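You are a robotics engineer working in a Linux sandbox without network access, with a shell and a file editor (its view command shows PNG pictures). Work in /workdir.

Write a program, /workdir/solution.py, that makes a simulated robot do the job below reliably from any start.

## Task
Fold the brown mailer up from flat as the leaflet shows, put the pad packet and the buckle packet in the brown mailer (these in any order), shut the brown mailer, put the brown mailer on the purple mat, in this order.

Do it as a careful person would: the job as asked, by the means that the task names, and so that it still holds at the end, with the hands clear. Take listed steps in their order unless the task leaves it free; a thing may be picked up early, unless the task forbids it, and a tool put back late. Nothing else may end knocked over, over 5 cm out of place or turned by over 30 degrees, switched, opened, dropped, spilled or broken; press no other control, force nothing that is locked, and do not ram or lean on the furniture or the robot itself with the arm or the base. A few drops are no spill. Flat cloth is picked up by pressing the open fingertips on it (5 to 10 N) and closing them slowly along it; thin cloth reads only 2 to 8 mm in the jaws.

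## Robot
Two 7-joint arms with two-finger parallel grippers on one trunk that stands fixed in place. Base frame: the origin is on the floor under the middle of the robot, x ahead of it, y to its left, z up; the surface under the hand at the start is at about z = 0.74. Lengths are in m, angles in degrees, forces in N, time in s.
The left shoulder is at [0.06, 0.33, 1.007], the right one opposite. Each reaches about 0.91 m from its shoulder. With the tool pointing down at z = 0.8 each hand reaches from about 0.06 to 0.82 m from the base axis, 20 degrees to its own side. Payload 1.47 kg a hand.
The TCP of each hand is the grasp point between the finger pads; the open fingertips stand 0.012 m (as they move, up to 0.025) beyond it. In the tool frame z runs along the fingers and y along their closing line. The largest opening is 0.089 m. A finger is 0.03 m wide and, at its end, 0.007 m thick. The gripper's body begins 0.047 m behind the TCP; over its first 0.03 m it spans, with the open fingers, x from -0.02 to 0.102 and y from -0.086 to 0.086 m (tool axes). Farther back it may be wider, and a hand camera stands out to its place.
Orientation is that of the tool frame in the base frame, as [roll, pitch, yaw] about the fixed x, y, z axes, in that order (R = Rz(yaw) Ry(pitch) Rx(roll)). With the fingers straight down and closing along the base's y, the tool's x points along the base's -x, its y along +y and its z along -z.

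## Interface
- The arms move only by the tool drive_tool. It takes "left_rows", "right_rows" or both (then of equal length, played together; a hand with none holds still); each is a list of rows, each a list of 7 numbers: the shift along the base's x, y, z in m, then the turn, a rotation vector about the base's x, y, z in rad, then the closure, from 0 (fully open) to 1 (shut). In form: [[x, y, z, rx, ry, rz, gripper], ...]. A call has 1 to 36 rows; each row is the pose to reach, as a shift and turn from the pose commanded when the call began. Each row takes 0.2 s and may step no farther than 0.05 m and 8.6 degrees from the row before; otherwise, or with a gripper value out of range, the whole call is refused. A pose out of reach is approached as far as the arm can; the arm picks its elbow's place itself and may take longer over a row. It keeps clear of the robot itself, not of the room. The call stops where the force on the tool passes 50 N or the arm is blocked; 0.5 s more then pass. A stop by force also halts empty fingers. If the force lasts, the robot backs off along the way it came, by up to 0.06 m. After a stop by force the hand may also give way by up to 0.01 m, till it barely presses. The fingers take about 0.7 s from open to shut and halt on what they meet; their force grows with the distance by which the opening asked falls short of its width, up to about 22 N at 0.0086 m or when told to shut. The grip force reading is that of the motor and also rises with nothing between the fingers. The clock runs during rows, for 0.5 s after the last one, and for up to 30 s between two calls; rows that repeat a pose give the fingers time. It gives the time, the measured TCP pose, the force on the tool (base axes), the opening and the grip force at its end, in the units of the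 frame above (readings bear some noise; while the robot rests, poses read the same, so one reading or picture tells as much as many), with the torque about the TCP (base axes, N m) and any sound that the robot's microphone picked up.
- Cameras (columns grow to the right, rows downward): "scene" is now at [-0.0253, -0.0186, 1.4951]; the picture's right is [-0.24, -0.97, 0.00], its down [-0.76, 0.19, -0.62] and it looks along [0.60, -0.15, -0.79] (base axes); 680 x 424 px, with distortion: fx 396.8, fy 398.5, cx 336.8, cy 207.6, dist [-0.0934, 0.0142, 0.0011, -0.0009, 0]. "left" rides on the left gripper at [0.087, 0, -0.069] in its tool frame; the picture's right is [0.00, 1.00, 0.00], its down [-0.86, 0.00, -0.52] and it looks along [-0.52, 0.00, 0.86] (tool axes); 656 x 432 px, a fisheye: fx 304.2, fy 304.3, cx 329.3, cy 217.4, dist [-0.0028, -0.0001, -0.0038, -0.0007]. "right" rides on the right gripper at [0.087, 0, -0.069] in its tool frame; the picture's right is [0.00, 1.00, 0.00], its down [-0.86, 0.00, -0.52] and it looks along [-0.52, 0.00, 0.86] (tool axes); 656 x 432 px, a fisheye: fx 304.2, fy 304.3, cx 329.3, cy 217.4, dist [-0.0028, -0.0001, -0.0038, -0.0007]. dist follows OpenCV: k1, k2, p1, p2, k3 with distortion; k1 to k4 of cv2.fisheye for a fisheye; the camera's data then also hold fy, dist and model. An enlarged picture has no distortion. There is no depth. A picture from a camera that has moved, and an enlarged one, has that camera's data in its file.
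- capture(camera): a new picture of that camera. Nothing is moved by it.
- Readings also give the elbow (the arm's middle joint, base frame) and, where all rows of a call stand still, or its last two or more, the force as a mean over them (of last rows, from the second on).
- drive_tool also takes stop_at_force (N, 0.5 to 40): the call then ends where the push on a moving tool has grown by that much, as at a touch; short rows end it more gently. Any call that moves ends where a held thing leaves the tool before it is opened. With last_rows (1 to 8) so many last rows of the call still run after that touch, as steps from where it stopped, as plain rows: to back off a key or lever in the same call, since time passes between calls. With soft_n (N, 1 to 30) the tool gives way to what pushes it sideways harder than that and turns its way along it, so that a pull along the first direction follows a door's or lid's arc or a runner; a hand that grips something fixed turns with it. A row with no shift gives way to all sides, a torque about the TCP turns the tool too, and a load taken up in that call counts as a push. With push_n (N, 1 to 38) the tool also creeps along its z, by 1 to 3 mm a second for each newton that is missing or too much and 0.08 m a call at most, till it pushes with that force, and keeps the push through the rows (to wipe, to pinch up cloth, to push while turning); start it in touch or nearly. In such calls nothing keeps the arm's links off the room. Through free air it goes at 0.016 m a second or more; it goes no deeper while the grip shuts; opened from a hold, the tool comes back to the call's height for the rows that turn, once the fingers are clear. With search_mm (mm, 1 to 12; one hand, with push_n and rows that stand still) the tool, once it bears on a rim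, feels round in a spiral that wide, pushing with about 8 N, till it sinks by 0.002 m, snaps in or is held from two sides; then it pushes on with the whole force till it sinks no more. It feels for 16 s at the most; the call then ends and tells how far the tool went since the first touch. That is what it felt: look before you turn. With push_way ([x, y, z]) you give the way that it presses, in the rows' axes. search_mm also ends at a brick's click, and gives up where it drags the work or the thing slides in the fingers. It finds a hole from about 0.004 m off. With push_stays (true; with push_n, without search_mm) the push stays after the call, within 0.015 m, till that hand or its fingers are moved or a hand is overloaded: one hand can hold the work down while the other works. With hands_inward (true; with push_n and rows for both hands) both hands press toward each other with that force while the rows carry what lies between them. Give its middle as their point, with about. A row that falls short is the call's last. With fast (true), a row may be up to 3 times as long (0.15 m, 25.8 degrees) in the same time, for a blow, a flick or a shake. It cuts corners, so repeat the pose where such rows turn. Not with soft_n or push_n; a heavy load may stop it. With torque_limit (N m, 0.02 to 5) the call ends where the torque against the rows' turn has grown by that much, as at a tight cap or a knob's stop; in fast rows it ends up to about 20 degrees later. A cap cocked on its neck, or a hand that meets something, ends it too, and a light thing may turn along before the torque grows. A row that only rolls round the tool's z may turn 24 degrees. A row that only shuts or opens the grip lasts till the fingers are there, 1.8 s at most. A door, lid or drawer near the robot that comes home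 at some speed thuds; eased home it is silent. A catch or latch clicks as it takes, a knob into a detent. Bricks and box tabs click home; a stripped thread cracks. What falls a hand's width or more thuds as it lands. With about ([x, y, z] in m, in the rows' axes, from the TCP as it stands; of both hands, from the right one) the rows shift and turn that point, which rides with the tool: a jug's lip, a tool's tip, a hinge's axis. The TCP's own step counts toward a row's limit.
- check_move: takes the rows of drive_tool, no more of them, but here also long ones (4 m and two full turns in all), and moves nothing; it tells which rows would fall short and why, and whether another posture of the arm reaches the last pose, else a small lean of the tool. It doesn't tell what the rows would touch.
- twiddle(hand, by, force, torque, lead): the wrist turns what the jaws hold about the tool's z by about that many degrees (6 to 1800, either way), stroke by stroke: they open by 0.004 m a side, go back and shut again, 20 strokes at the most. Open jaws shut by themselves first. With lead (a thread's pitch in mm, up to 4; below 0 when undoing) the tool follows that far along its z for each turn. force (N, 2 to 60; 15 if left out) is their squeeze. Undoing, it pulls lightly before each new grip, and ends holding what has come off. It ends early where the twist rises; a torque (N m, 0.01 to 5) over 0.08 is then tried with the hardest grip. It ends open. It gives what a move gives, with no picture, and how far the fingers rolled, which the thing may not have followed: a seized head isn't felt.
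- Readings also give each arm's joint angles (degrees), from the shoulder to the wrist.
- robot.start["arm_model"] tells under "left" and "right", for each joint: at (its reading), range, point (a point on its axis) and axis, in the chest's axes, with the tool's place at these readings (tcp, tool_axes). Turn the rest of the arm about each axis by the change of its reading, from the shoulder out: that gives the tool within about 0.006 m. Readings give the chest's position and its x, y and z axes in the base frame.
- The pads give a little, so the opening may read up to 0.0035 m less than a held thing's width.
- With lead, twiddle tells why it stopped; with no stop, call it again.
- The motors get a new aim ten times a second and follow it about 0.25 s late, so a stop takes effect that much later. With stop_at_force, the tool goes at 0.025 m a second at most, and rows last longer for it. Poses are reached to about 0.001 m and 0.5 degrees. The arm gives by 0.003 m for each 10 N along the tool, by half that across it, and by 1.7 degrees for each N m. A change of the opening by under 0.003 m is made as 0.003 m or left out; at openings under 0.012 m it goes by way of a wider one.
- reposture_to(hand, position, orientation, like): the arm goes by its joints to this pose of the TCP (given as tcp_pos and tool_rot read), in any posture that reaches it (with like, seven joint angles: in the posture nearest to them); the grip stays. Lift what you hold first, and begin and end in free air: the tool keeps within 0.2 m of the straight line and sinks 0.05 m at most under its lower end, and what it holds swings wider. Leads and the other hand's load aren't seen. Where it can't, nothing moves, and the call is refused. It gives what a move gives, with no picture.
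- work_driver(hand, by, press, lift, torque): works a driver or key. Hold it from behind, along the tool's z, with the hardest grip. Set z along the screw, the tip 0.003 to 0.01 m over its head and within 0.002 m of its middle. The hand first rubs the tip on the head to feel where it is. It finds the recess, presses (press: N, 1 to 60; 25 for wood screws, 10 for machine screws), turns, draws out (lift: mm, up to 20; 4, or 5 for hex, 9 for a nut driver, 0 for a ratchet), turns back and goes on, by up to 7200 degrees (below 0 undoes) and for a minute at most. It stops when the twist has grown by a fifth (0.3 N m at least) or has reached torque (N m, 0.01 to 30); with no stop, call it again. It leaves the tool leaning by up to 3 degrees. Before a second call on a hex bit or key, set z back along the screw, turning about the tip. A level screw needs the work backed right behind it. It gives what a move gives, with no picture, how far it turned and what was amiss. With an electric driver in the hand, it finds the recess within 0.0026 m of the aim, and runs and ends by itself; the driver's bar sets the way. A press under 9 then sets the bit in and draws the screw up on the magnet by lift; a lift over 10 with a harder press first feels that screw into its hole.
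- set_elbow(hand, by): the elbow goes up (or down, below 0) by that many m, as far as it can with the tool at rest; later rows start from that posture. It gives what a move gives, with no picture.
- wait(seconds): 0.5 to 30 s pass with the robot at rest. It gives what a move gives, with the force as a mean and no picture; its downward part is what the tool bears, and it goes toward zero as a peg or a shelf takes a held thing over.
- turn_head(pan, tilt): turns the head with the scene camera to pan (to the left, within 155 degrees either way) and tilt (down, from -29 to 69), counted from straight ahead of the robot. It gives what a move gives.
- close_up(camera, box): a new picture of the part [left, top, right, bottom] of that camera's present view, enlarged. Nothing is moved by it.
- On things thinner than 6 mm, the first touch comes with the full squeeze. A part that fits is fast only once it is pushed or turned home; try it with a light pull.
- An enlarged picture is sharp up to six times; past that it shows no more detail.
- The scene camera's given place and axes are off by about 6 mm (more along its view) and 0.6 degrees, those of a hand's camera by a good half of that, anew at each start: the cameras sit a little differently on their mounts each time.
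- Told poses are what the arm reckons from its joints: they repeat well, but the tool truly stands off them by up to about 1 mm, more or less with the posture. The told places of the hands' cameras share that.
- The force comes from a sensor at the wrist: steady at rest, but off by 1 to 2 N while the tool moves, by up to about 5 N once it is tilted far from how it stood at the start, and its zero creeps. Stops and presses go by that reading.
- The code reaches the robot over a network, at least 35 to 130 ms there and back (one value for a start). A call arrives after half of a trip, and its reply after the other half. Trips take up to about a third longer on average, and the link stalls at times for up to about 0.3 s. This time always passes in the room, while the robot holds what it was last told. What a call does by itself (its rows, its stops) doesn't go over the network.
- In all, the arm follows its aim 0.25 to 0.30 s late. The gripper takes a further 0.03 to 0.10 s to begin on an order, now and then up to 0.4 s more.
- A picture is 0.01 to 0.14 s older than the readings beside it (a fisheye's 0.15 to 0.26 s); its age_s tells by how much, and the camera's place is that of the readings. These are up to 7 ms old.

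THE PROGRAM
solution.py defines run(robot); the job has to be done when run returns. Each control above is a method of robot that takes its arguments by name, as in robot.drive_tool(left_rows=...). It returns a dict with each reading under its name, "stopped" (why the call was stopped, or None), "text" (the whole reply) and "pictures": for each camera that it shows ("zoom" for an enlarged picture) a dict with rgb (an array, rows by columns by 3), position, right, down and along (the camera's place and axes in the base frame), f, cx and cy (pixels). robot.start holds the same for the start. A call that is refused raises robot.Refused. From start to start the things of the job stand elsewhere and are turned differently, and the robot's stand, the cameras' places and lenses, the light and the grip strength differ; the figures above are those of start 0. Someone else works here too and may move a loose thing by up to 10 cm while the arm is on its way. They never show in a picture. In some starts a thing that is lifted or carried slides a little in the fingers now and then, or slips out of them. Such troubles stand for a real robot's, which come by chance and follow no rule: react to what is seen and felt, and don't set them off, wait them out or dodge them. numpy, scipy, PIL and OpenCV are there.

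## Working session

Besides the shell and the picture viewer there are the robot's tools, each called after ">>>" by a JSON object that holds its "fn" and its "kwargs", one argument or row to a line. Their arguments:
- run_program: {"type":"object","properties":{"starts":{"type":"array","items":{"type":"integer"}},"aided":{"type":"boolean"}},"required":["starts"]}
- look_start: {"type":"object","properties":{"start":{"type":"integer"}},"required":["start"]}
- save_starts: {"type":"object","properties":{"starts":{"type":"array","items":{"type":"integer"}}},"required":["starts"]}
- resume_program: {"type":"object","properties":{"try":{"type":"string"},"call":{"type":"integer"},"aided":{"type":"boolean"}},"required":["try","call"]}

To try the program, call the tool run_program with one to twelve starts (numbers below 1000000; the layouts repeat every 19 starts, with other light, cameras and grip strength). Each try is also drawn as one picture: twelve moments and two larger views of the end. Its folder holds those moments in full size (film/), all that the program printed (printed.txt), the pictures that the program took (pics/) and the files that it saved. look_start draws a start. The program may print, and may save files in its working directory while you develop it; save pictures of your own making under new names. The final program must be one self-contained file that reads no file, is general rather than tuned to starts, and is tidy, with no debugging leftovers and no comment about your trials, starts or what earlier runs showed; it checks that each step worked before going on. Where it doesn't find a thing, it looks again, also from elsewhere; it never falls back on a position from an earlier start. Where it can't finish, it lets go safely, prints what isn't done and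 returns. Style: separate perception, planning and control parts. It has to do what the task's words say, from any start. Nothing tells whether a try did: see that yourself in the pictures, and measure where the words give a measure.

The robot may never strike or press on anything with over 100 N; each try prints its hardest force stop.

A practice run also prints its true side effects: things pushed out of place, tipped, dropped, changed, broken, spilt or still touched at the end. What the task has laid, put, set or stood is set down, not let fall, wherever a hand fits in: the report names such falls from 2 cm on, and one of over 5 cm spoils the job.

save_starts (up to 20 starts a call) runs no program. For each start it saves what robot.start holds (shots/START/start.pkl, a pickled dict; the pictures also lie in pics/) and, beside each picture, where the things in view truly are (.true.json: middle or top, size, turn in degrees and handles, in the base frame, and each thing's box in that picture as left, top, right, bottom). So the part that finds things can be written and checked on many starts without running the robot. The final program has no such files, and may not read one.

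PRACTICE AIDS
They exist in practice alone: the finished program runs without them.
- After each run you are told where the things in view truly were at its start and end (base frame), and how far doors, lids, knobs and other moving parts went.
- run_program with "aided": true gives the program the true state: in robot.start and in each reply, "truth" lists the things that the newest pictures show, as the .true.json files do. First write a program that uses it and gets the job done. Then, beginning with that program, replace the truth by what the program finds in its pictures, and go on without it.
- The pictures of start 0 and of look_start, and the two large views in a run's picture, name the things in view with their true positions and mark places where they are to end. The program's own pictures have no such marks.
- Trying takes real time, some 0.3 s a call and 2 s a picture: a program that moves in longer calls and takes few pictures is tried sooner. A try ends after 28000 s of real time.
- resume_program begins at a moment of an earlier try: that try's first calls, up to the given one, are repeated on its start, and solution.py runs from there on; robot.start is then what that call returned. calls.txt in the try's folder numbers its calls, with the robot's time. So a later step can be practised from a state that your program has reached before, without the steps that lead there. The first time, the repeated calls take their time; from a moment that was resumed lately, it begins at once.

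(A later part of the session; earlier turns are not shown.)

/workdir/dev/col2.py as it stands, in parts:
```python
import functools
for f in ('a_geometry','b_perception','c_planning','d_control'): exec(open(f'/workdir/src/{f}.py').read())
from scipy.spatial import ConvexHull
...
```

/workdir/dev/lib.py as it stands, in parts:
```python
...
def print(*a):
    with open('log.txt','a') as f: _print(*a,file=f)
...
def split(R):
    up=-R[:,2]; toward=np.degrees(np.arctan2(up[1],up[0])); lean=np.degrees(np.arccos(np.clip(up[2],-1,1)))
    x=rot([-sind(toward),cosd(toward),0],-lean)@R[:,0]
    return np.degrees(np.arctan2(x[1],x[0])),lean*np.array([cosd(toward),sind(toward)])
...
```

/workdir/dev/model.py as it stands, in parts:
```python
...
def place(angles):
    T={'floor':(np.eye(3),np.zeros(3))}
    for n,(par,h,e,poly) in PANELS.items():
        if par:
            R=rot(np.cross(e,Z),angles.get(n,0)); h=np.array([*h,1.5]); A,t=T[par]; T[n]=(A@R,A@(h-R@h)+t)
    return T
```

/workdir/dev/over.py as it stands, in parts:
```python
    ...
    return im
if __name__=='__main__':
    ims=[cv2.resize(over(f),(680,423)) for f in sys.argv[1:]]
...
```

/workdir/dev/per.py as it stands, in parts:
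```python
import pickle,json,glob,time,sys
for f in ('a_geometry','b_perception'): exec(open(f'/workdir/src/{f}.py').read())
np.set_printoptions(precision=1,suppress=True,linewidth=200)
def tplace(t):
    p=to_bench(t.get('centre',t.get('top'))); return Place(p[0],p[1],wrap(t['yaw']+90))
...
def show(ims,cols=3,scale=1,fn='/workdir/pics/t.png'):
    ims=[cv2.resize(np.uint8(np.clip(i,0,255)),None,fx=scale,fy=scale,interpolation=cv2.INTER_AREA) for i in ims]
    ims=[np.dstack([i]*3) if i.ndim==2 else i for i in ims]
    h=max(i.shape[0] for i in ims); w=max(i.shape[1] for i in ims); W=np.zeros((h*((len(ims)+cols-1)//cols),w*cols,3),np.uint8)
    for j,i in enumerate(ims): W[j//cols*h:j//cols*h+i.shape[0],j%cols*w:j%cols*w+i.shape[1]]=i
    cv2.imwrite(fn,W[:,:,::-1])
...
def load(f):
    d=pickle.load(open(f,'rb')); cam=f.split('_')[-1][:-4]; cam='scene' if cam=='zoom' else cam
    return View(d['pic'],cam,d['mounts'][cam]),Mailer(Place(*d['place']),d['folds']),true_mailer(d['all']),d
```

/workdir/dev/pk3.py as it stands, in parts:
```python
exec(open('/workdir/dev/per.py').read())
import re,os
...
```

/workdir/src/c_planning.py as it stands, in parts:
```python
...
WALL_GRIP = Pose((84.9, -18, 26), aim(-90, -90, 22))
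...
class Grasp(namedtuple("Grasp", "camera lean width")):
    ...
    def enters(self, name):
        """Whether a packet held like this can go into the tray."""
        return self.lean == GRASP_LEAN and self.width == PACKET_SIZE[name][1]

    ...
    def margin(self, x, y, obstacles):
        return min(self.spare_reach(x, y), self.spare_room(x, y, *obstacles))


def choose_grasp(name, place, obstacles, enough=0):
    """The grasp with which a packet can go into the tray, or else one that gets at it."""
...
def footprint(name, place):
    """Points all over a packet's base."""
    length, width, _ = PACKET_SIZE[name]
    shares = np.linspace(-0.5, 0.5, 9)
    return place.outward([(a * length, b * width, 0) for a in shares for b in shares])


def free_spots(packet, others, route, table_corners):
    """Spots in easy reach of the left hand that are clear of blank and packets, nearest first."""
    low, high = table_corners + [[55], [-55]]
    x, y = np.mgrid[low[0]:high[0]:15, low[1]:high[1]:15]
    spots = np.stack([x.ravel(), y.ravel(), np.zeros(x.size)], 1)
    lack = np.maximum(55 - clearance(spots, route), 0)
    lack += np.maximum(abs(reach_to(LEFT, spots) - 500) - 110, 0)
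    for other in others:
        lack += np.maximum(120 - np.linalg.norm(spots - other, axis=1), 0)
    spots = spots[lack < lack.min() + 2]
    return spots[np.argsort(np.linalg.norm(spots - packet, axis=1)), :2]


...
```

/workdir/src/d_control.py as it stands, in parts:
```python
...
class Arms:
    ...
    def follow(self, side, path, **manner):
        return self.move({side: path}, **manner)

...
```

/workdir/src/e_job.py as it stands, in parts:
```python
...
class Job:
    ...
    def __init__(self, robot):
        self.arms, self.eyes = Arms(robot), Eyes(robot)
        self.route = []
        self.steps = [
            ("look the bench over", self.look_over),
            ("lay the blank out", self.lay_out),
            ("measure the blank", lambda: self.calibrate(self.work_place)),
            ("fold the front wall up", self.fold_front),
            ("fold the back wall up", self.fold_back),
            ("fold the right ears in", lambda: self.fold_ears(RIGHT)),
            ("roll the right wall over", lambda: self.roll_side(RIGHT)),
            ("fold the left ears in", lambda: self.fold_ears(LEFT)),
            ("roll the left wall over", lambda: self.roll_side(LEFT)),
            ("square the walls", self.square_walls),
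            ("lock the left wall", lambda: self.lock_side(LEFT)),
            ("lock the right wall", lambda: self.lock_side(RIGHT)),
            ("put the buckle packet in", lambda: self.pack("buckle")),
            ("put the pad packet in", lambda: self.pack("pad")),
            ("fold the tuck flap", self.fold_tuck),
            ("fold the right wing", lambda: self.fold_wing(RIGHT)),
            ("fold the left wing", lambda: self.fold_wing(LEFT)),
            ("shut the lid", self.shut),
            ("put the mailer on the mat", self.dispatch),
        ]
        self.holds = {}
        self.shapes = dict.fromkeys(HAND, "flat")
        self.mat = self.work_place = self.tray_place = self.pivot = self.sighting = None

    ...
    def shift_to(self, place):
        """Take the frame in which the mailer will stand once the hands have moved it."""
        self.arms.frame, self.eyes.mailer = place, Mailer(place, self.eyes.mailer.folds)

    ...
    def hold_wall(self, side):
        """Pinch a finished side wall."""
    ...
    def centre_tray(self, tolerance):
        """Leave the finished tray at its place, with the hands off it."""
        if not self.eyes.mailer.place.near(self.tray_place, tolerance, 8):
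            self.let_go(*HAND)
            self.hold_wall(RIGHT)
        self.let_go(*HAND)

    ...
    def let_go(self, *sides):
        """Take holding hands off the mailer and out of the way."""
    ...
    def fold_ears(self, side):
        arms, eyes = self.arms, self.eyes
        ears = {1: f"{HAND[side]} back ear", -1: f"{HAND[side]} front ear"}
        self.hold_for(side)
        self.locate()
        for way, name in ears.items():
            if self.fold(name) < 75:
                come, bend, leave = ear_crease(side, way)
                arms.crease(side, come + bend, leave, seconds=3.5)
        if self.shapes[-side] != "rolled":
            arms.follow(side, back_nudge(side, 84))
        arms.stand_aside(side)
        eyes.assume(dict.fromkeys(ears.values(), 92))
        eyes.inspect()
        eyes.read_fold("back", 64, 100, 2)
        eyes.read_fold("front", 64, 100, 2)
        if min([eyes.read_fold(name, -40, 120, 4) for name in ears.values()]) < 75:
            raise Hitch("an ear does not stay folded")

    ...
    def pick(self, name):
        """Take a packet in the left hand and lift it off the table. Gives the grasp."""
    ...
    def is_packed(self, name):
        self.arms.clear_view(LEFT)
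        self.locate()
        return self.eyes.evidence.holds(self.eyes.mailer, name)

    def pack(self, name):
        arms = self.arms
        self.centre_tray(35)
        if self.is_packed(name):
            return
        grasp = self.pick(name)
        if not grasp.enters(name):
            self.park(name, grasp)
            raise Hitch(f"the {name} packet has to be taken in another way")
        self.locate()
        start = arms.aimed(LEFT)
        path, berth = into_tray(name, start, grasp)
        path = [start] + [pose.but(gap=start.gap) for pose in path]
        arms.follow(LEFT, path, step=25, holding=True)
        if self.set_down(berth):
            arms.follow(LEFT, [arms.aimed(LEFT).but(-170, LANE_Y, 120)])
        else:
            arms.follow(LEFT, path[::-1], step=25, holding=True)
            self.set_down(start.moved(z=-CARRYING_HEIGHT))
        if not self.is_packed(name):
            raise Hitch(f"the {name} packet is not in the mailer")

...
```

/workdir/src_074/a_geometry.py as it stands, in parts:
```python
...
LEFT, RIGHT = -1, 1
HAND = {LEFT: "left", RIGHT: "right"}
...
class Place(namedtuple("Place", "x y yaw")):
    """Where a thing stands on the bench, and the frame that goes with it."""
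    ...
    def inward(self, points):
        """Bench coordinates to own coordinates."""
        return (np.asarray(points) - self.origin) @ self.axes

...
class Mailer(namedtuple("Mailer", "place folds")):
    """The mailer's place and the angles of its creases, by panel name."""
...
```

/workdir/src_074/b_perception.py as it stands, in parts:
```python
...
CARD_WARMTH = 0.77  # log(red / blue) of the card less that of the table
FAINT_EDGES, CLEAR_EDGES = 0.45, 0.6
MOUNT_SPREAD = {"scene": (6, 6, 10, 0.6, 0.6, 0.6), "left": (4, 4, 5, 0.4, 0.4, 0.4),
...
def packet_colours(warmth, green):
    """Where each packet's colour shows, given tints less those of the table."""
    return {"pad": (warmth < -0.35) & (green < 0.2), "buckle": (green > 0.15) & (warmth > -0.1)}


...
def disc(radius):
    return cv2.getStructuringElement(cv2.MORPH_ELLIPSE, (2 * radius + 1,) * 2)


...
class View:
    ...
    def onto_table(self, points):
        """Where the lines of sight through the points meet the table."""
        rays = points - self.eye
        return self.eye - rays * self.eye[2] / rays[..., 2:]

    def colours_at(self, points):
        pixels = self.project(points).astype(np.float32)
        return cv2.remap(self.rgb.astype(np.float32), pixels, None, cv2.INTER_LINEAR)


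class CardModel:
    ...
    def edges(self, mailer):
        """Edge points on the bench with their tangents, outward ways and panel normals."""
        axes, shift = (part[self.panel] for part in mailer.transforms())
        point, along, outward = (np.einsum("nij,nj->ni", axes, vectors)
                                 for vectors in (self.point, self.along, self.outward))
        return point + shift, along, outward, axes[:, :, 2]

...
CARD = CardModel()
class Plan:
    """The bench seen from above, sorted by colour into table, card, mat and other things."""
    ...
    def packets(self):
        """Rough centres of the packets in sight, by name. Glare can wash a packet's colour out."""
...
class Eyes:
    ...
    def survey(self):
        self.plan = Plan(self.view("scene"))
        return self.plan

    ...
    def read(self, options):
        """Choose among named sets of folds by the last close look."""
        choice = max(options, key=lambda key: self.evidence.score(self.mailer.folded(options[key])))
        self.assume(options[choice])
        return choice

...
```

```bash
cd /workdir && cp -r src src_075 && cat > dev/pk4.py <<'EOF'
exec(open('/workdir/dev/per.py').read())
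from multiprocessing import Pool
old={}
for f in ('a_geometry','b_perception'): exec(open(f'/workdir/src_075/{f}.py').read(),old)
files=[];seen=set()
for f in sorted(glob.glob('/workdir/runs/0[67]*/*_scene.pkl'),reverse=True):
    d=pickle.load(open(f,'rb'))
    if 'step' not in d or d['step'] not in('look the bench over','lay the blank out','put the pad packet in','put the buckle packet in'): continue
    key=(f.split('/')[-2].split('_')[1],d['step'][:9].replace('look the ','lay the b'),tuple(tuple(np.round(tplace(d['T'][n]),-1)) for n in ('pad packet','buckle packet') if n in d['T']))
    if key in seen and '075_start121/3' not in f: continue
    seen.add(key); files.append(f)
def one(f):
    v,M,T,d=load(f); P=Plan(v); r=[]
    for tag,res in (('old',old['Plan'].packets(P)),('new',P.packets())):
        for n in ('pad','buckle'):
            t=d['T'].get(n+' packet'); t=t and tplace(t)
            if '075_start121/3' in f: t=Place(-139,448,0) if n=='pad' else None
            inside=d['step'].startswith('put') and (t is None or np.abs(M.place.inward(t.origin))[:2].max()<70)
            if inside: r.append((tag,n,'ghost' if n in res else 'none',0))
            elif t: r.append((tag,n,'hit',np.linalg.norm(res[n]-v.onto_table(t.origin+14*Z))) if n in res else (tag,n,'miss',0))
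    return r
if __name__=='__main__':
    print(len(files)); R=Pool(2).map(one,files)
    for tag in ('old','new'):
        for n in ('pad','buckle'):
            L=[(f,*x[2:]) for f,r in zip(files,R) for x in r if x[:2]==(tag,n)]
            e=[x[2] for x in L if x[1]=='hit']
            print(tag,n,{k:sum(x[1]==k for x in L) for k in('hit','miss','ghost','none')},np.percentile(e,(50,90,99,100)))
            print('   ',[(x[0][14:-10],x[1],round(x[2])) for x in L if x[1]=='miss' or x[2]>17 or tag=='new' and x[1]=='ghost'][:24])
EOF
./ed <<'EOF'
sub('P','''        colours = packet_colours(self.warmth, self.green)
        ground = cv2.medianBlur(np.uint8(np.clip(self.light, 0, 255)), 61)
        bright = ~self.card & (self.light > 1.2 * ground)
        marks = self.table & (colours["pad"] | colours["buckle"] | bright)
''','''        colours = packet_colours(self.warmth, self.green)
        tone = self.warmth - self._ground(self.warmth)
        colours["pad"] |= ndimage.binary_opening((tone < -0.13) & (self.green < 0.1), disc(5))
        white = ~self.card & (tone > 0.06) & (self.light > 1.2 * self._ground(self.light))
        marks = self.table & (colours["pad"] | colours["buckle"] | white)
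''')
sub('P','''    def _lies_free(self, blob):''','''    def _ground(self, image):
        """At each spot, an image's mean over the bare table nearby."""
        bare = np.float32(self.bare & self.table)
        return cv2.blur(image * bare, (81, 81)) / (cv2.blur(bare, (81, 81)) + 1e-6)

    def _lies_free(self, blob):''')
EOF
time python3 dev/pk4.py
```

```text
430
old pad {'hit': 428, 'miss': 1, 'ghost': 1, 'none': 0} [  4.9  13.4 196.3 736.4]
    [('075_start121/355', 'hit', 94), ('075_start121/345', 'hit', 46), ('075_start121/332', 'hit', 41), ('075_start121/329', 'hit', 41), ('075_start121/326', 'hit', 41), ('075_start121/323', 'hit', 42), ('075_start121/320', 'hit', 41), ('075_start121/310', 'hit', 46), ('068_start56/084', 'hit', 167), ('068_start56/026', 'hit', 27), ('068_start56/019', 'miss', 0), ('068_start56/006', 'hit', 26), ('068_start50/016', 'hit', 143), ('068_start49/027', 'hit', 199), ('068_start45/014', 'hit', 189), ('068_start43/025', 'hit', 22), ('068_start38/055', 'hit', 137), ('067_start7/014', 'hit', 736), ('067_start3/024', 'hit', 102), ('067_start13/039', 'hit', 239), ('067_start12/016', 'hit', 179), ('067_start0/046', 'hit', 126), ('065_start3/023', 'hit', 118), ('065_start15/053', 'hit', 47)]
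old buckle {'hit': 312, 'miss': 3, 'ghost': 70, 'none': 45} [  4.6  13.9 518.  623.5]
    [('073_start95/300', 'hit', 25), ('073_start95/077', 'hit', 24), ('072_start76/077', 'hit', 24), ('071_start76/296', 'hit', 23), ('068_start56/084', 'hit', 64), ('068_start56/026', 'hit', 270), ('068_start56/019', 'hit', 20), ('068_start56/006', 'hit', 18), ('068_start50/016', 'hit', 32), ('068_start49/027', 'hit', 20), ('068_start42/102', 'hit', 22), ('068_start38/253', 'hit', 28), ('068_start38/055', 'miss', 0), ('067_start8/037', 'hit', 549), ('067_start2/025', 'hit', 31), ('067_start13/039', 'hit', 166), ('067_start0/285', 'hit', 21), ('067_start0/046', 'miss', 0), ('065_start9/015', 'hit', 600), ('065_start8/037', 'hit', 549), ('065_start3/023', 'hit', 37), ('065_start15/053', 'miss', 0), ('065_start14/025', 'hit', 198), ('065_start14/006', 'hit', 19)]
new pad {'hit': 410, 'miss': 19, 'ghost': 0, 'none': 1} [  5.4  15.   25.  593.7]
    [('075_start119/305', 'hit', 17), ('075_start119/287', 'hit', 17), ('075_start114/024', 'hit', 18), ('074_start105/300', 'hit', 17), ('074_start105/282', 'hit', 17), ('074_start105/265', 'hit', 17), ('074_start105/035', 'hit', 18), ('073_start95/024', 'hit', 19), ('070_start67/321', 'hit', 18), ('070_start67/303', 'hit', 18), ('070_start67/289', 'hit', 18), ('070_start67/035', 'hit', 18), ('068_start56/084', 'hit', 121), ('068_start56/026', 'hit', 26), ('068_start56/019', 'miss', 0), ('068_start56/006', 'hit', 25), ('068_start50/016', 'hit', 236), ('068_start49/027', 'hit', 594), ('068_start45/014', 'miss', 0), ('068_start43/025', 'hit', 23), ('068_start38/055', 'miss', 0), ('067_start7/270', 'hit', 17), ('067_start7/014', 'miss', 0), ('067_start3/024', 'miss', 0)]
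new buckle {'hit': 295, 'miss': 20, 'ghost': 6, 'none': 109} [  4.3   8.2  22.9 258.6]
    [('071_start79/331', 'ghost', 0), ('071_start79/321', 'ghost', 0), ('068_start56/307', 'ghost', 0), ('068_start56/084', 'hit', 241), ('068_start56/026', 'hit', 259), ('068_start56/019', 'hit', 20), ('068_start56/006', 'hit', 19), ('068_start50/016', 'miss', 0), ('068_start49/274', 'ghost', 0), ('068_start49/262', 'ghost', 0), ('068_start49/247', 'ghost', 0), ('068_start49/027', 'hit', 20), ('068_start42/102', 'hit', 22), ('068_start38/055', 'miss', 0), ('067_start8/037', 'miss', 0), ('067_start3/024', 'miss', 0), ('067_start2/025', 'hit', 31), ('067_start13/039', 'miss', 0), ('067_start0/046', 'miss', 0), ('065_start9/015', 'miss', 0), ('065_start8/037', 'miss', 0), ('065_start3/023', 'miss', 0), ('065_start15/053', 'miss', 0), ('065_start14/025', 'miss', 0)]
real	1m56.247s
user	3m31.253s
sys	0m8.299s
```

```bash
cd /workdir && cat >> dev/pk4.py <<'EOF'
    ims=[]
    for f,r in zip(files,R):
        D={x[:2]:x[2:] for x in r}
        for n in ('pad','buckle'):
            if ('old',n) in D and D['old',n][0]=='hit' and D['old',n][1]<22 and (D['new',n][0]=='miss' or D['new',n][1]>22): print('WORSE',f,n,D['old',n],D['new',n]); ims.append(load(f)[0].rgb)
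    if ims: show(ims[:12],4,0.5)
EOF
python3 dev/pk4.py | grep WORSE
```

```text
WORSE /workdir/runs/068_start43/025_scene.pkl pad ('hit', np.float64(21.756089312891557)) ('hit', np.float64(23.211274857658832))
WORSE /workdir/runs/067_start3/024_scene.pkl buckle ('hit', np.float64(11.106501717674517)) ('miss', 0)
WORSE /workdir/runs/060_start3/024_scene.pkl pad ('hit', np.float64(19.610891010940975)) ('miss', 0)
WORSE /workdir/runs/060_start18/280_scene.pkl pad ('hit', np.float64(18.648555577972758)) ('miss', 0)
WORSE /workdir/runs/060_start1/026_scene.pkl buckle ('hit', np.float64(2.517799521078566)) ('miss', 0)
```

View /workdir/pics/t.png

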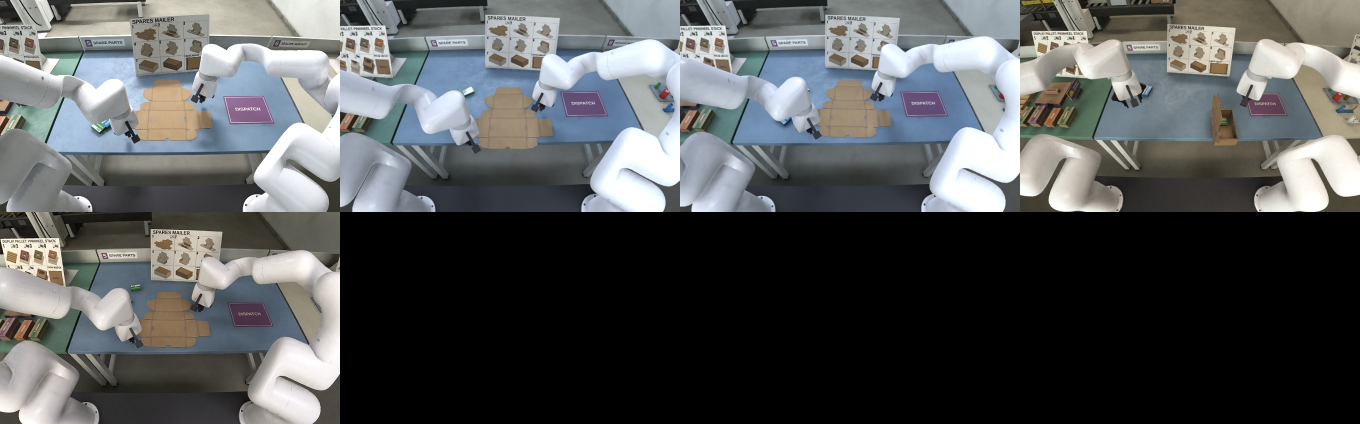

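```bash
cd /workdir && cat > /tmp/a.py <<'EOF'
exec(open('/workdir/dev/per.py').read())
ims=[]
for n in sys.argv[1:]:
    v,M,T,d=load(f'/workdir/runs/{n}_scene.pkl'); P=Plan(v)
    self=P
    colours = packet_colours(self.warmth, self.green)
    tone = self.warmth - self._ground(self.warmth)
    colours["pad"] |= ndimage.binary_opening((tone < -0.13) & (self.green < 0.1), disc(5))
    white = ~self.card & (tone > 0.06) & (self.light > 1.2 * self._ground(self.light))
    rgb=v.colours_at(P.points)
    o=rgb.copy(); o[white&P.table]=(255,255,0); o[colours['pad']&P.table]=(255,0,0); o[colours['buckle']&P.table]=(0,255,0); o[P.leaflet]*=0.5; o[~P.table]*=.5
    ims+= [o[::-1][50:420,100:660]]
    print(n,P.packets())
show(ims,3,0.9)
EOF
python3 /tmp/a.py 060_start1/026 067_start3/024 075_start121/310 071_start79/331 068_start49/262 075_start119/305
```

```text
060_start1/026 {}
067_start3/024 {}
075_start121/310 {'pad': array([-142.8,  470.1,    0. ])}
071_start79/331 {'pad': array([-268.5,  546.1,    0. ]), 'buckle': array([ 17.2, 726.6,   0. ])}
068_start49/262 {'pad': array([-125. ,  424.1,    0. ]), 'buckle': array([  6.3, 724.6,   0. ])}
075_start119/305 {'pad': array([-296.5,  548.6,    0. ])}
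```

View /workdir/pics/t.png

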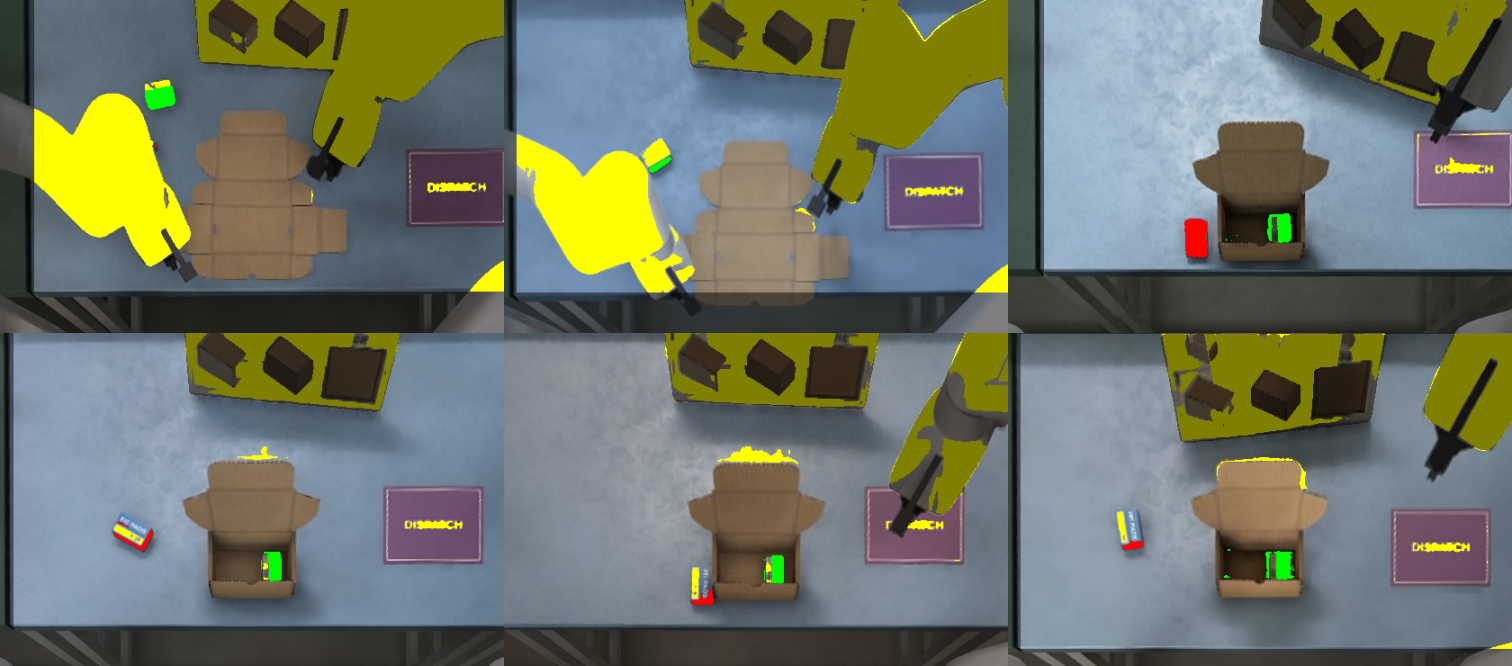

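```bash
cd /workdir && grep -h "packet .* scene" runs/07*/log.txt | awk '{print $5}' | sort -n | head -24 | tr '\n' ' '; echo; grep -H "packet .* scene 0\.[45]" runs/07*/log.txt | cut -c6-; cat > /tmp/a.py <<'EOF'
for f in ('a_geometry','b_perception','c_planning'): exec(open(f'/workdir/src/{f}.py').read())
TRAY={'front':90,'back':90,**{f'{w} {n}':90 for w in HAND.values() for n in ('wall','crest','liner','front ear','back ear')}}
M=Mailer(Place(0,465,0),TRAY); low=CARD.edges(M)[0]
for y in (130,90,50,10,-30,-70):
    row=[]
    for gap in (0,15,35,60):
        o=[]
        for yaw in (0,30,60,90,120,150):
            fp=footprint('pad',Place(0,0,yaw)); x=-91-gap-fp[:,0].max()
            g=choose_grasp('pad',Place(x,465+y,yaw),(low,low)); o.append('%3d'%min(g.margin(x,465+y,(low,low)),9))
        row.append(''.join(o))
    print(y,'\t',' | '.join(row))
EOF
python3 /tmp/a.py; cat src/d_control.py
```

```text
0.23 0.24 0.41 0.43 0.43 0.43 0.43 0.45 0.47 0.66 0.68 0.68 0.68 0.68 0.71 0.71 0.71 0.72 0.72 0.72 0.73 0.73 0.73 0.74 
073_start90/log.txt:  #336 packet pad scene 0.41 err 396.5,231.4,-17.0
075_start121/log.txt:  #311 packet pad scene 0.45 err 181.5,45.0,-65.0
075_start121/log.txt:  #321 packet pad scene 0.43 err 148.0,-34.4,75.0
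075_start121/log.txt:  #324 packet pad scene 0.43 err 145.5,-31.2,69.0
075_start121/log.txt:  #327 packet pad scene 0.43 err 146.5,-30.3,70.0
075_start121/log.txt:  #330 packet pad scene 0.43 err 145.8,-34.1,65.0
075_start121/log.txt:  #346 packet pad scene 0.47 err 180.8,39.3,-73.0
130 	   0  9  9  9  9  9 |   9  9  9  9  9  9 |   9  2  9  9  9  9 |   9  9  9  9  9  9
90 	  -3  1 -6 -4  0 -6 |   0  3 -3 -2  1 -1 |   8  1  7  1  7  9 |   9  9  9  9  9  9
50 	 -21  0  0-14 -6 -1 | -14  0 -1-23  1  0 |  -8  0 -1-14  0  1 |   2  9  7  1  9  9
10 	   0 -3  3 -2 -4  4 |   1  1  6  0  0  1 |   2  1  9  3  9  9 |   9  9  2  8  8  9
-30 	   1  9-14  5  0-13 |   0  9  0  2  9  2 |   9  5  7  5  3  2 |   9  9  9  9  9  9
-70 	   9  5  9  8  5  4 |   9  9  9  9  3  1 |   9  9  9  8  9  9 |   9  9  9  9  8  9
# ================================================================================================
# Control
# ================================================================================================

class Hitch(Exception):
    """A step went wrong in a way that a new try may mend."""


class GiveUp(Exception):
    """The job cannot be finished."""


def fingertip_length(gap):
    """From the TCP to the fingertips, which reach farther as the jaws shut."""
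    return np.sqrt(55.0 ** 2 - (gap / 2 - 9) ** 2) - 29.9


def tcp_of(pose):
    """A bench pose as the robot takes it: the TCP's position and axes in the base frame."""
    return to_base(pose.tip - fingertip_length(pose.gap) * pose.axes[:, 2]), BENCH_AXES @ pose.axes


class Arms:
    """Moves both hands through poses given in `frame`."""

    def __init__(self, robot):
        self.robot, self.reading, self.frame = robot, robot.start, BENCH
        self.aims = {side: self._measured(side, self.gap(side)) for side in HAND}
        self.zero = {side: np.zeros(3) for side in HAND}

    def _measured(self, side, gap):
        angles = self.reading[f"{HAND[side]}_tool_rot"]
        axes = BENCH_AXES.T @ Rotation.from_euler("xyz", angles, degrees=True).as_matrix()
        tcp = to_bench(self.reading[f"{HAND[side]}_tcp_pos"])
        return Pose(tcp + fingertip_length(gap) * axes[:, 2], axes, gap)

    def gap(self, side):
        return 1000 * self.reading[f"{HAND[side]}_finger_gap"]

    def on_wall(self, side):
        """Whether the jaws hold three layers of card."""
        return 7.5 < self.gap(side) < 12

    def aimed(self, side):
        return self.aims[side].into(self.frame)

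    def relaxed(self, side):
        """The pose at which the hand would stand as it does but press on nothing."""
        return self._measured(side, self.aims[side].gap).into(self.frame)

    def force(self, side):
        push = np.array(self.reading[f"{HAND[side]}_ft_force"]) - self.zero[side]
        return push @ BENCH_AXES @ self.frame.axes

    def tare(self, side):
        self.zero[side] = np.array(self.reading[f"{HAND[side]}_ft_force"])

    def heard(self, sound):
        return re.search(f"heard.*{sound}", self.reading["text"]) is not None

    def wait(self, seconds):
        self.reading = self.robot.wait(seconds=seconds)

    def follow(self, side, path, **manner):
        return self.move({side: path}, **manner)

    def probe(self, paths):
        """Move where the fingers should meet nothing, and stop if they do."""
        if self.move(paths, step=5, stop_at_force=8):
            raise Hitch("a finger came down on something")

    def move(self, paths, step=35, swing=8, holding=False, **options):
        """Play paths, by side, together. Tells whether a touch (stop_at_force) ended them."""
        rows = self._rows(paths, step, swing)
        while rows:
            count = 1
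            while count < min(len(rows), 36) and all(
                    self.aims[side].angle_to(pose) < 170 for side, pose in rows[count].items()):
                count += 1
            self.reading = self.robot.drive_tool(**options, **{
                f"{HAND[side]}_rows": [self._row(side, row[side]) for row in rows[:count]]
                for side in rows[0]})
            why = self.reading["stopped"]
            if not why and "out of reach" not in self.reading["text"]:
                self.aims.update(rows[count - 1])
                rows = rows[count:]
                continue
            at_row = re.search(r"row (\d+)", why or "")
            done = min(int(at_row.group(1)), count) if at_row else count
            resting = {side: self.aims[side] for side in HAND if side not in rows[0]}
            self._resume_from(rows[:done], resting)
            if not why:
                missed = [self.aims[side].tip - rows[done - 1][side].tip for side in paths]
                if np.linalg.norm(missed, axis=1).max() > 12:
                    raise Hitch("a pose is out of reach")
                rows = rows[done:]
            elif "left the tool" in why:
                if holding:
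                    raise Hitch("the load slipped from the fingers")
                rows = [{**resting, **row} for row in rows[done - 1:]]
            elif "stop_at_force" in options:
                return True
            else:
                raise Hitch(why)
        return False

    def _rows(self, paths, step, swing):
        """The paths as bench poses, with as many in between as the steps' limits call for."""
        rows, last = [], {side: self.aims[side] for side in paths}
        for index in range(max(map(len, paths.values()))):
            goal = {side: path[min(index, len(path) - 1)].out_of(self.frame)
                    for side, path in paths.items()}
            count = int(np.ceil(max(
                max(np.linalg.norm(pose.tip - last[side].tip) / step, 1,
                    pose.angle_to(last[side]) / swing, abs(pose.gap - last[side].gap) / 25)
                for side, pose in goal.items()) - 1e-6))
            rows += [{side: last[side].toward(goal[side], (k + 1) / count) for side in paths}
                     for k in range(count)]
            last = goal
        return rows

    def _row(self, side, pose):
        (start, start_axes), (end, end_axes) = tcp_of(self.aims[side]), tcp_of(pose)
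        closure = np.clip(1 - pose.gap / FULL_GAP, 0, 1)
        return np.r_[end - start, turn_between(start_axes, end_axes), closure].tolist()

    def _resume_from(self, rows, resting):
        """After a call that fell short, take over the poses that the robot now holds."""
        if "now the measured one" in self.reading["text"]:
            self.aims.update({side: self._measured(side, resting[side].gap) for side in resting})
        for side, pose in rows[-1].items():
            measured = self._measured(side, pose.gap)
            if "row's line" in self.reading["text"]:
                line = [self.aims[side]] + [row[side] for row in rows]
                measured = min((a.toward(b, s) for a, b in zip(line, line[1:])
                                for s in np.linspace(0, 1, 21)),
                               key=lambda p: np.linalg.norm(p.tip - measured.tip))
            self.aims[side] = measured

    def repose(self, side, pose, posture=None, frame=None):
        """Go through free air by the joints, into a known posture. The jaws stay as they are."""
        goal = pose.out_of(frame or self.frame).but(gap=self.aims[side].gap)
        for higher in (0, 8, 20):
            pose = goal.moved(z=higher)
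            position, axes = tcp_of(pose)
            with suppress(self.robot.Refused):
                self.reading = self.robot.reposture_to(
                    hand=HAND[side], position=position.tolist(),
                    orientation=Rotation.from_matrix(axes).as_euler("xyz", degrees=True).tolist(),
                    like=[float(angle) for angle in posture or elbow_out(side, pose)])
                break
        else:
            raise Hitch("the arm finds no way to its next pose")
        self.aims[side] = self._measured(side, pose.gap) if self.reading["stopped"] else pose
        if self.reading["stopped"]:
            raise Hitch(self.reading["stopped"])

    def stand_aside(self, *sides):
        """Wait beside the mailer, or out of the head's view if it is not before the robot."""
        if self.frame.near(USUAL_PLACE, 130, 45):
            self._wait_at(sides, ASIDE, self.frame._replace(yaw=0))
        else:
            self.clear_view(*sides)

    def clear_view(self, *sides):
        self._wait_at(sides, OUT_OF_VIEW, BENCH)

    def _wait_at(self, sides, pose, frame):
        """A change of posture swings the hand about, so the hand first rises along a line."""
        for side in sides:
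            here, there = self.aims[side], pose.on(side).out_of(frame)
            if np.linalg.norm(there.tip - here.tip) > 10:
                if here.tip[2] < 230:
                    with suppress(Hitch):
                        self.follow(side, [here.but(*there.tip).into(self.frame)], step=45)
                self.repose(side, there, WIDE_POSTURE, BENCH)

    def retreat(self, side):
        """Open a hand where it is, draw it back and stand it aside."""
        if self.aimed(side).tip[2] < 150:
            eased = self.relaxed(side).but(gap=np.clip(self.gap(side) + 12, 25, FULL_GAP))
            with suppress(Hitch):
                self.follow(side, [eased] * 3 + [eased.backed(90)])
        self.stand_aside(side)

    def press(self, side, pose, force):
        """Come down on a point from above and bear on it, without pushing it sideways."""
        touching = pose.moved(z=finger_reach(pose.axes, -Z, pose.gap))
        self.tare(side)
        self.follow(side, [touching.moved(z=z) for z in (25, 6, 1, -3)])
        for _ in range(3):
            felt = self.force(side)
            deeper = np.clip((force - felt[2]) / 2.2, -3, 5)
            if abs(deeper) < 1 and np.linalg.norm(felt[:2]) < 2:
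                break
            yielding = felt[:2] / 2 * (1 + deeper / max(felt[2] / 2.2, 2))
            self.follow(side, [self.aimed(side).moved(*yielding, -deeper)] * 2)

    def lift(self, side, height):
        eased = self.aimed(side).but(*self.relaxed(side).tip)
        self.follow(side, [eased, eased.moved(z=4), eased.but(z=max(height, eased.tip[2] + 4))])

    def crack(self, side, peel):
        """Break the crease of a flap that lies flat, which leaves its edge off the table."""
        self.follow(side, [peel.hover(50), peel.hover(8)])
        self.tare(side)
        inset = peel.bites[0][1] - 1.6
        self.follow(side, peel.meet(inset), step=3)
        level = self.relaxed(side).tip[2]
        for count, (angle, push) in enumerate(peel.bites + peel.bites[-1:] * 3):
            riding = self.relaxed(side).tip[2] > level + 1.2
            if count >= len(peel.bites) and not riding:
                break
            inset += np.clip((push - self.force(side) @ peel.flap.flat) / 1.6, -2, 4) * (not riding)
            self.follow(side, peel.bite(inset, angle))
        inset += min(0, peel.push / 1.6 - self.force(side) @ peel.flap.flat / 1.8)
        for quarter in range(4):
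            self.follow(side, peel.lift(inset, quarter))
            push = self.force(side) @ peel.flap.along(peel.crack * (quarter + 1) / 4)
            if push < 1:
                self.lift(side, 100)
                raise Hitch("the pad lost the flap's edge")
            inset += peel.give / 4 + np.clip((peel.push - push) / 2, -1.5, 2.5)
        self.follow(side, peel.lower(inset), step=10)

    def raise_flap(self, side, peel, angle):
        """Get a pad well under the edge of a cracked flap and carry the flap up."""
        inset = 3
        self.follow(side, peel.engage(inset))
        while self.force(side) @ peel.flap.flat < 1.5 and inset < 9:
            inset += 2
            self.follow(side, peel.engage(inset)[-2:])
        inset += np.clip((peel.push - self.force(side) @ peel.flap.flat) / 2, -1.5, 1.5)
        self.follow(side, peel.raise_to(angle, inset))

    def crease(self, side, bend, leave, seconds):
        """Overbend a panel and hold it there, so that the card takes a set."""
        self.follow(side, bend)
        self.wait(seconds)
        self.follow(side, leave)
```

```bash
cd /workdir && for f in $(grep -l "slipped from" runs/*/log.txt); do d=$(dirname $f); for n in $(grep "slipped from" $f | sed 's/ *#\([0-9]*\).*/\1/'); do echo "$(basename $d) $(grep "#$n \[" $f | cut -c1-60) || $(grep "^#$n " $d/moves.txt | sed 's/ F[^|]*|/ /' | cut -c1-110) || $(grep -A8 "#$n HITCH the load" $f | grep -m1 'packet.*scene' | cut -c1-50)"; done; done; grep -n "CARRYING_HEIGHT\|def clearance" -A0 src/*.py; grep -n "def clearance" -A12 src/c_planning.py; grep -n "^ASIDE\|^OUT_OF_VIEW\|^WALL_GRIP\|def tray_place" -A2 src/c_planning.py
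```

```text
068_start49   #257 ['pack'] ['stopped in row 13 (left hand): the held th || #257 pack l -70.2,-24.7,85.3 g36.5   pad -119.0,431.0,-91.0 z8 t0 ||   #263 packet pad scene 0.75 err -0.3,0.1,0.0
069_start62   #45 ['park'] ['stopped in row 10 (left hand): the held thi || #45 park l -381.0,455.5,29.2 g29.9   buc -337.0,440.0,0.0 z8 t0 ||   #50 packet buckle scene 0.91 err 0.6,0.8,-1.0
069_start62   #366 ['set_down', 'pack'] ['stopped in row 1 (left hand):  || #366 set_down<pack l -26.7,0.2,72.7 g38.1   || 
070_start64   #273 ['pack'] ['stopped in row 13 (left hand): the held th || #273 pack l -293.2,-13.9,29.6 g30.0   buc -303.0,505.0,-49.0 z8 t0 ||   #280 packet buckle scene 0.89 err -1.0,0.3,1.0
070_start74   #291 ['pack'] ['stopped in row 20 (left hand): the held th || #291 pack l -289.8,37.3,29.2 g30.1   buc -291.0,532.0,-156.0 z8 t0 ||   #298 packet buckle scene 0.81 err 5.2,-13.4,0.0
071_start82   #299 ['pack'] ['stopped in row 17 (left hand): the held th || #299 pack l -300.7,-24.5,29.1 g38.2   pad -305.0,436.0,-127.0 z8 t0 ||   #306 packet pad scene 0.79 err 0.4,-2.3,-1.0
071_start85   #274 ['pack'] ['stopped in row 20 (left hand): the held th || #274 pack l -252.0,-25.5,29.3 g30.0   buc -289.0,457.0,143.0 z8 t0 ||   #281 packet buckle scene 0.89 err -1.1,-1.2,0.0
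073_start100   #335 ['pack'] ['stopped in row 11 (left hand): the held th || #335 pack l -24.8,0.4,73.9 g36.5   pad -39.0,460.0,88.0 z11 t0 || 
073_start94   #314 ['pack'] ['stopped in row 6 (left hand): the held thi || #314 pack l -167.7,-19.4,54.5 g30.0   buc -221.0,433.0,118.0 z8 t0 ||   #321 packet buckle scene 0.87 err 1.0,-1.3,0.0
074_start106   #312 ['pack'] ['stopped in row 8 (left hand): the held thi || #312 pack l -300.3,-6.6,29.7 g36.3   pad -331.0,510.0,132.0 z8 t0 ||   #319 packet pad scene 0.86 err -0.7,-1.5,0.0
074_start93   #315 ['pack'] ['stopped in row 5 (left hand): the held thi || #315 pack l -155.1,-15.5,68.8 g30.0   buc -195.0,438.0,111.0 z8 t0 ||   #322 packet buckle scene 0.80 err -2.4,-1.8,-2.0
075_start121   #303 ['pack'] ['stopped in row 13 (left hand): the held th || #303 pack l -30.2,-3.5,85.8 g36.3   ||   #311 packet pad scene 0.45 err 181.5,45.0,-65.0
src/c_planning.py:263:def clearance(points, route):
--
src/c_planning.py:412:GRASP_LEAN, CARRYING_HEIGHT = 13, 24
--
src/e_job.py:415:        arms.follow(LEFT, [held.moved(z=z) for z in (0, 0, 0, 0, 8, CARRYING_HEIGHT)], holding=True)
--
src/e_job.py:463:            self.set_down(start.moved(z=-CARRYING_HEIGHT))
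263:def clearance(points, route):
264-    """How far points are from all that the blank may sweep along a route."""
265-    return np.linalg.norm(points[..., None, :2] - route[:, :2], axis=-1).min(-1) - BLANK_RADIUS
266-
267-
268-# --- Folding the tray ---------------------------------------------------------------------------
269-
270-FRONT_HOLD = Pose((12, 24, 3), aim(-23, 157, 52), 30)
271-BACK_HOLD = Pose((30, -13, 3), aim(-95, 195, 30))  # in line with the push on the wing
272-FLAP_HOLD = Pose((-170, 0, 3), aim(0, 180, 40), 70)
273-FRONT_PINCH = Pose((25, -51.5, 32), aim(180))
274-FLOOR_HOLD = Pose((-45, -3, 3), aim(-70, 200, 28))
275-FRONT_PEEL = Peel((29, -51.5), -Y, 57, camera=0,
75:ASIDE = Pose((255, -20, 260), aim(-120))
76:OUT_OF_VIEW = Pose((430, 350, 250), aim(-150))
77-CALIBRATION_POSES = (Pose((140, 0, 120), aim(-115)), Pose((140, 125, 120), aim(65)))
78-
--
197:def tray_place(free_depth):
198-    """With its lid up the tray needs less room, and can stand where the arms are not cramped."""
199-    return Place(0, min(USUAL_PLACE.y, free_depth - 205), 0)
--
407:WALL_GRIP = Pose((84.9, -18, 26), aim(-90, -90, 22))
408-CREST_PRESS = Pose((81, -20, 60), aim(-90))
409-
```

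```bash
cd /workdir && ./ed <<'EOF'
sub('P','FAINT_EDGES, CLEAR_EDGES = 0.45, 0.6','FAINT_EDGES, CLEAR_EDGES = 0.55, 0.6')
sub('J','''    def pack(self, name):
        arms = self.arms
        self.centre_tray(35)
        if self.is_packed(name):
            return
        grasp = self.pick(name)
        if not grasp.enters(name):
''','''    def make_room(self, name):
        """Draw the tray away from a packet that lies close beside it. Tells whether it had to."""
        centre = self.eyes.survey().packets().get(name)
        place = None if centre is None else place_clear_of(centre, self.tray_place)
        if place:
            self.hold_wall(RIGHT)
            self.arms.follow(RIGHT, [WALL_GRIP])
            self.shift_to(place)
            self.arms.follow(RIGHT, [WALL_GRIP], step=6, swing=2)
            self.let_go(RIGHT)
        return bool(place)

    def pack(self, name):
        arms = self.arms
        self.centre_tray(35)
        if self.is_packed(name):
            return
        displaced = self.make_room(name)
        grasp = self.pick(name)
        if displaced or not grasp.enters(name):
''')
sub('C','''def free_spots(packet, others, route, table_corners):''','''def place_clear_of(packet, tray):
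    """Where the tray has to go for the hand to get at a packet on its left, or None."""
    x, y, _ = tray.inward(packet)
    return tray._replace(x=packet[0] + 205) if -185 < x < -80 and abs(y) < 150 else None


def free_spots(packet, others, route, table_corners):''')
EOF
cat dev/bp.sh dev/rp.py dev/st.py 2>/dev/null | cut -c1-250 | head -50; cat mk; sed -n '340,356p' runs/075_start121/calls.txt | cut -c1-100
```

```text
for d in /workdir/runs/$1_*; do echo "== $(basename $d)"; grep -E "crack<${2:-fold_back}" $d/moves.txt | sed -E 's/ J[-0-9,]*//g; s/#[0-9]+ crack<[a-z_]* [lr] [-0-9.]*,//; s/ g[0-9.]* F[-0-9.]*,/ F/; s/ \| */ /; s/box [-0-9.,]*/*/; s/back=/B/; s/lid=
import sys; A=sys.argv[1]; sys.argv=['x']
exec(open('/workdir/dev/fk.py').read())
D=collections.defaultdict(list)
for d in sorted(glob.glob('/workdir/runs/%s_*'%A)):
    last={}; steps=[(int(l.split()[0][1:]),' '.join(l.split()[3:])) for l in open(d+'/log.txt') if l.startswith('#')]
    for l in open(d+'/moves.txt'):
        n=int(l.split()[0][1:]); st=[w for k,w in steps if k<n][-1]
        for h,j in re.findall(r' ([lr]) [-\d.,]+ g\S+ F\S+ J([-\d,]+)',l):
            j=np.array([float(v) for v in j.split(',')]); H='left' if h=='l' else 'right'
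            if 'repose' in l and h in last:
                a,m,b=(fk(H,last[h]+s*(j-last[h])).tip for s in (0,.5,1)); u=unit(b-a+1e-6); e=m-(a+b)/2; e=np.linalg.norm(e-u*np.clip(e@u,-np.linalg.norm(b-a)/2,np.linalg.norm(b-a)/2))
                P=np.array([(lambda q:q.tip-24*q.axes[:,2])(fk(H,last[h]+s*(j-last[h]))) for s in np.linspace(0,1,9)]); e=min(P[0,2],P[-1,2])-P[:,2].min()+999*(e>190)
                D[(st.replace('the ','')[:14],l.split()[1][7:],h)].append((round(e),d[-2:],n,last[h].astype(int).tolist(),j.astype(int).tolist()))
            last[h]=j
for k,v in D.items():
    if max(v)[0]>45: print(*k,'%d/%d'%(sum(x[0]>45 for x in v),len(v)),str(max(v)[:3]+(max(v)[3][:3],max(v)[4][:3])).replace(' ',''))
import sys,re,glob
# state of folds at start of each step + roll gaps
for d in sorted(glob.glob('/workdir/runs/%s_*'%sys.argv[1])):
    try: steps=[(int(l.split()[0][1:]),' '.join(l.split()[3:])) for l in open(d+'/log.txt') if l.startswith('#')]
    except: continue
    st={}; out=[]; mv=[l for l in open(d+'/moves.txt')]
    def at(n):
        s={}
        for l in mv:
            if int(l.split()[0][1:])>n: break
            s.update(dict(re.findall(r'(\w+)=(-?\d+)',l)))
        return s
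    for n,w in steps:
        if w in('push the tray out','roll the right wall over','roll the left wall over','lock the left wall','put the buckle packet in','shut the lid'):
            s=at(n); out.append('%s F%s B%s L%s'%(w.split()[0]+w.split()[2][0],s.get('fron'),s.get('back'),s.get('lid',0)))
    g=[re.search(r' g([\d.]+)',l).group(1) for l in mv if re.match(r'#\d+ roll_side\S* [lr] -?8\d\.\d,-?[12]\d\.\d,2',l)]
    print(d[-8:].strip('_'),' | '.join(out),g)
#!/bin/bash
# mk final | mk "cfg python" [run step]
cd /workdir; cat src/[a-e]_*.py > solution.py
if [ "$1" != final ]; then cat dev/wrap.py >> solution.py; [ -f dev/hook.py ] && cat dev/hook.py >> solution.py; echo "CFG.update($1)" >> solution.py
 if [ -n "$2" ]; then l=$(grep "'what': '[a-z ]*$3" runs/$2*/states.txt | head -1); echo "CFG.update(resume=$l)" >> solution.py; base=$(cat runs/$2*/base 2>/dev/null || echo 0); echo "resume at call $(( $(echo "$l" | sed "s/{'n': \([0-9]*\).*/\1/") + base ))"; fi
fi; python3 -m py_compile solution.py
340 688.2 s drive_tool
341 689.6 s drive_tool
342 691.0 s drive_tool
343 692.4 s reposture_to
344 692.5 s close_up
345 692.9 s capture
346 693.3 s close_up
347 696.2 s reposture_to
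348 697.5 s drive_tool
349 697.6 s capture
350 699.6 s drive_tool
351 702.1 s drive_tool
352 703.3 s reposture_to
353 705.6 s reposture_to
354 705.8 s close_up
355 706.2 s capture
```

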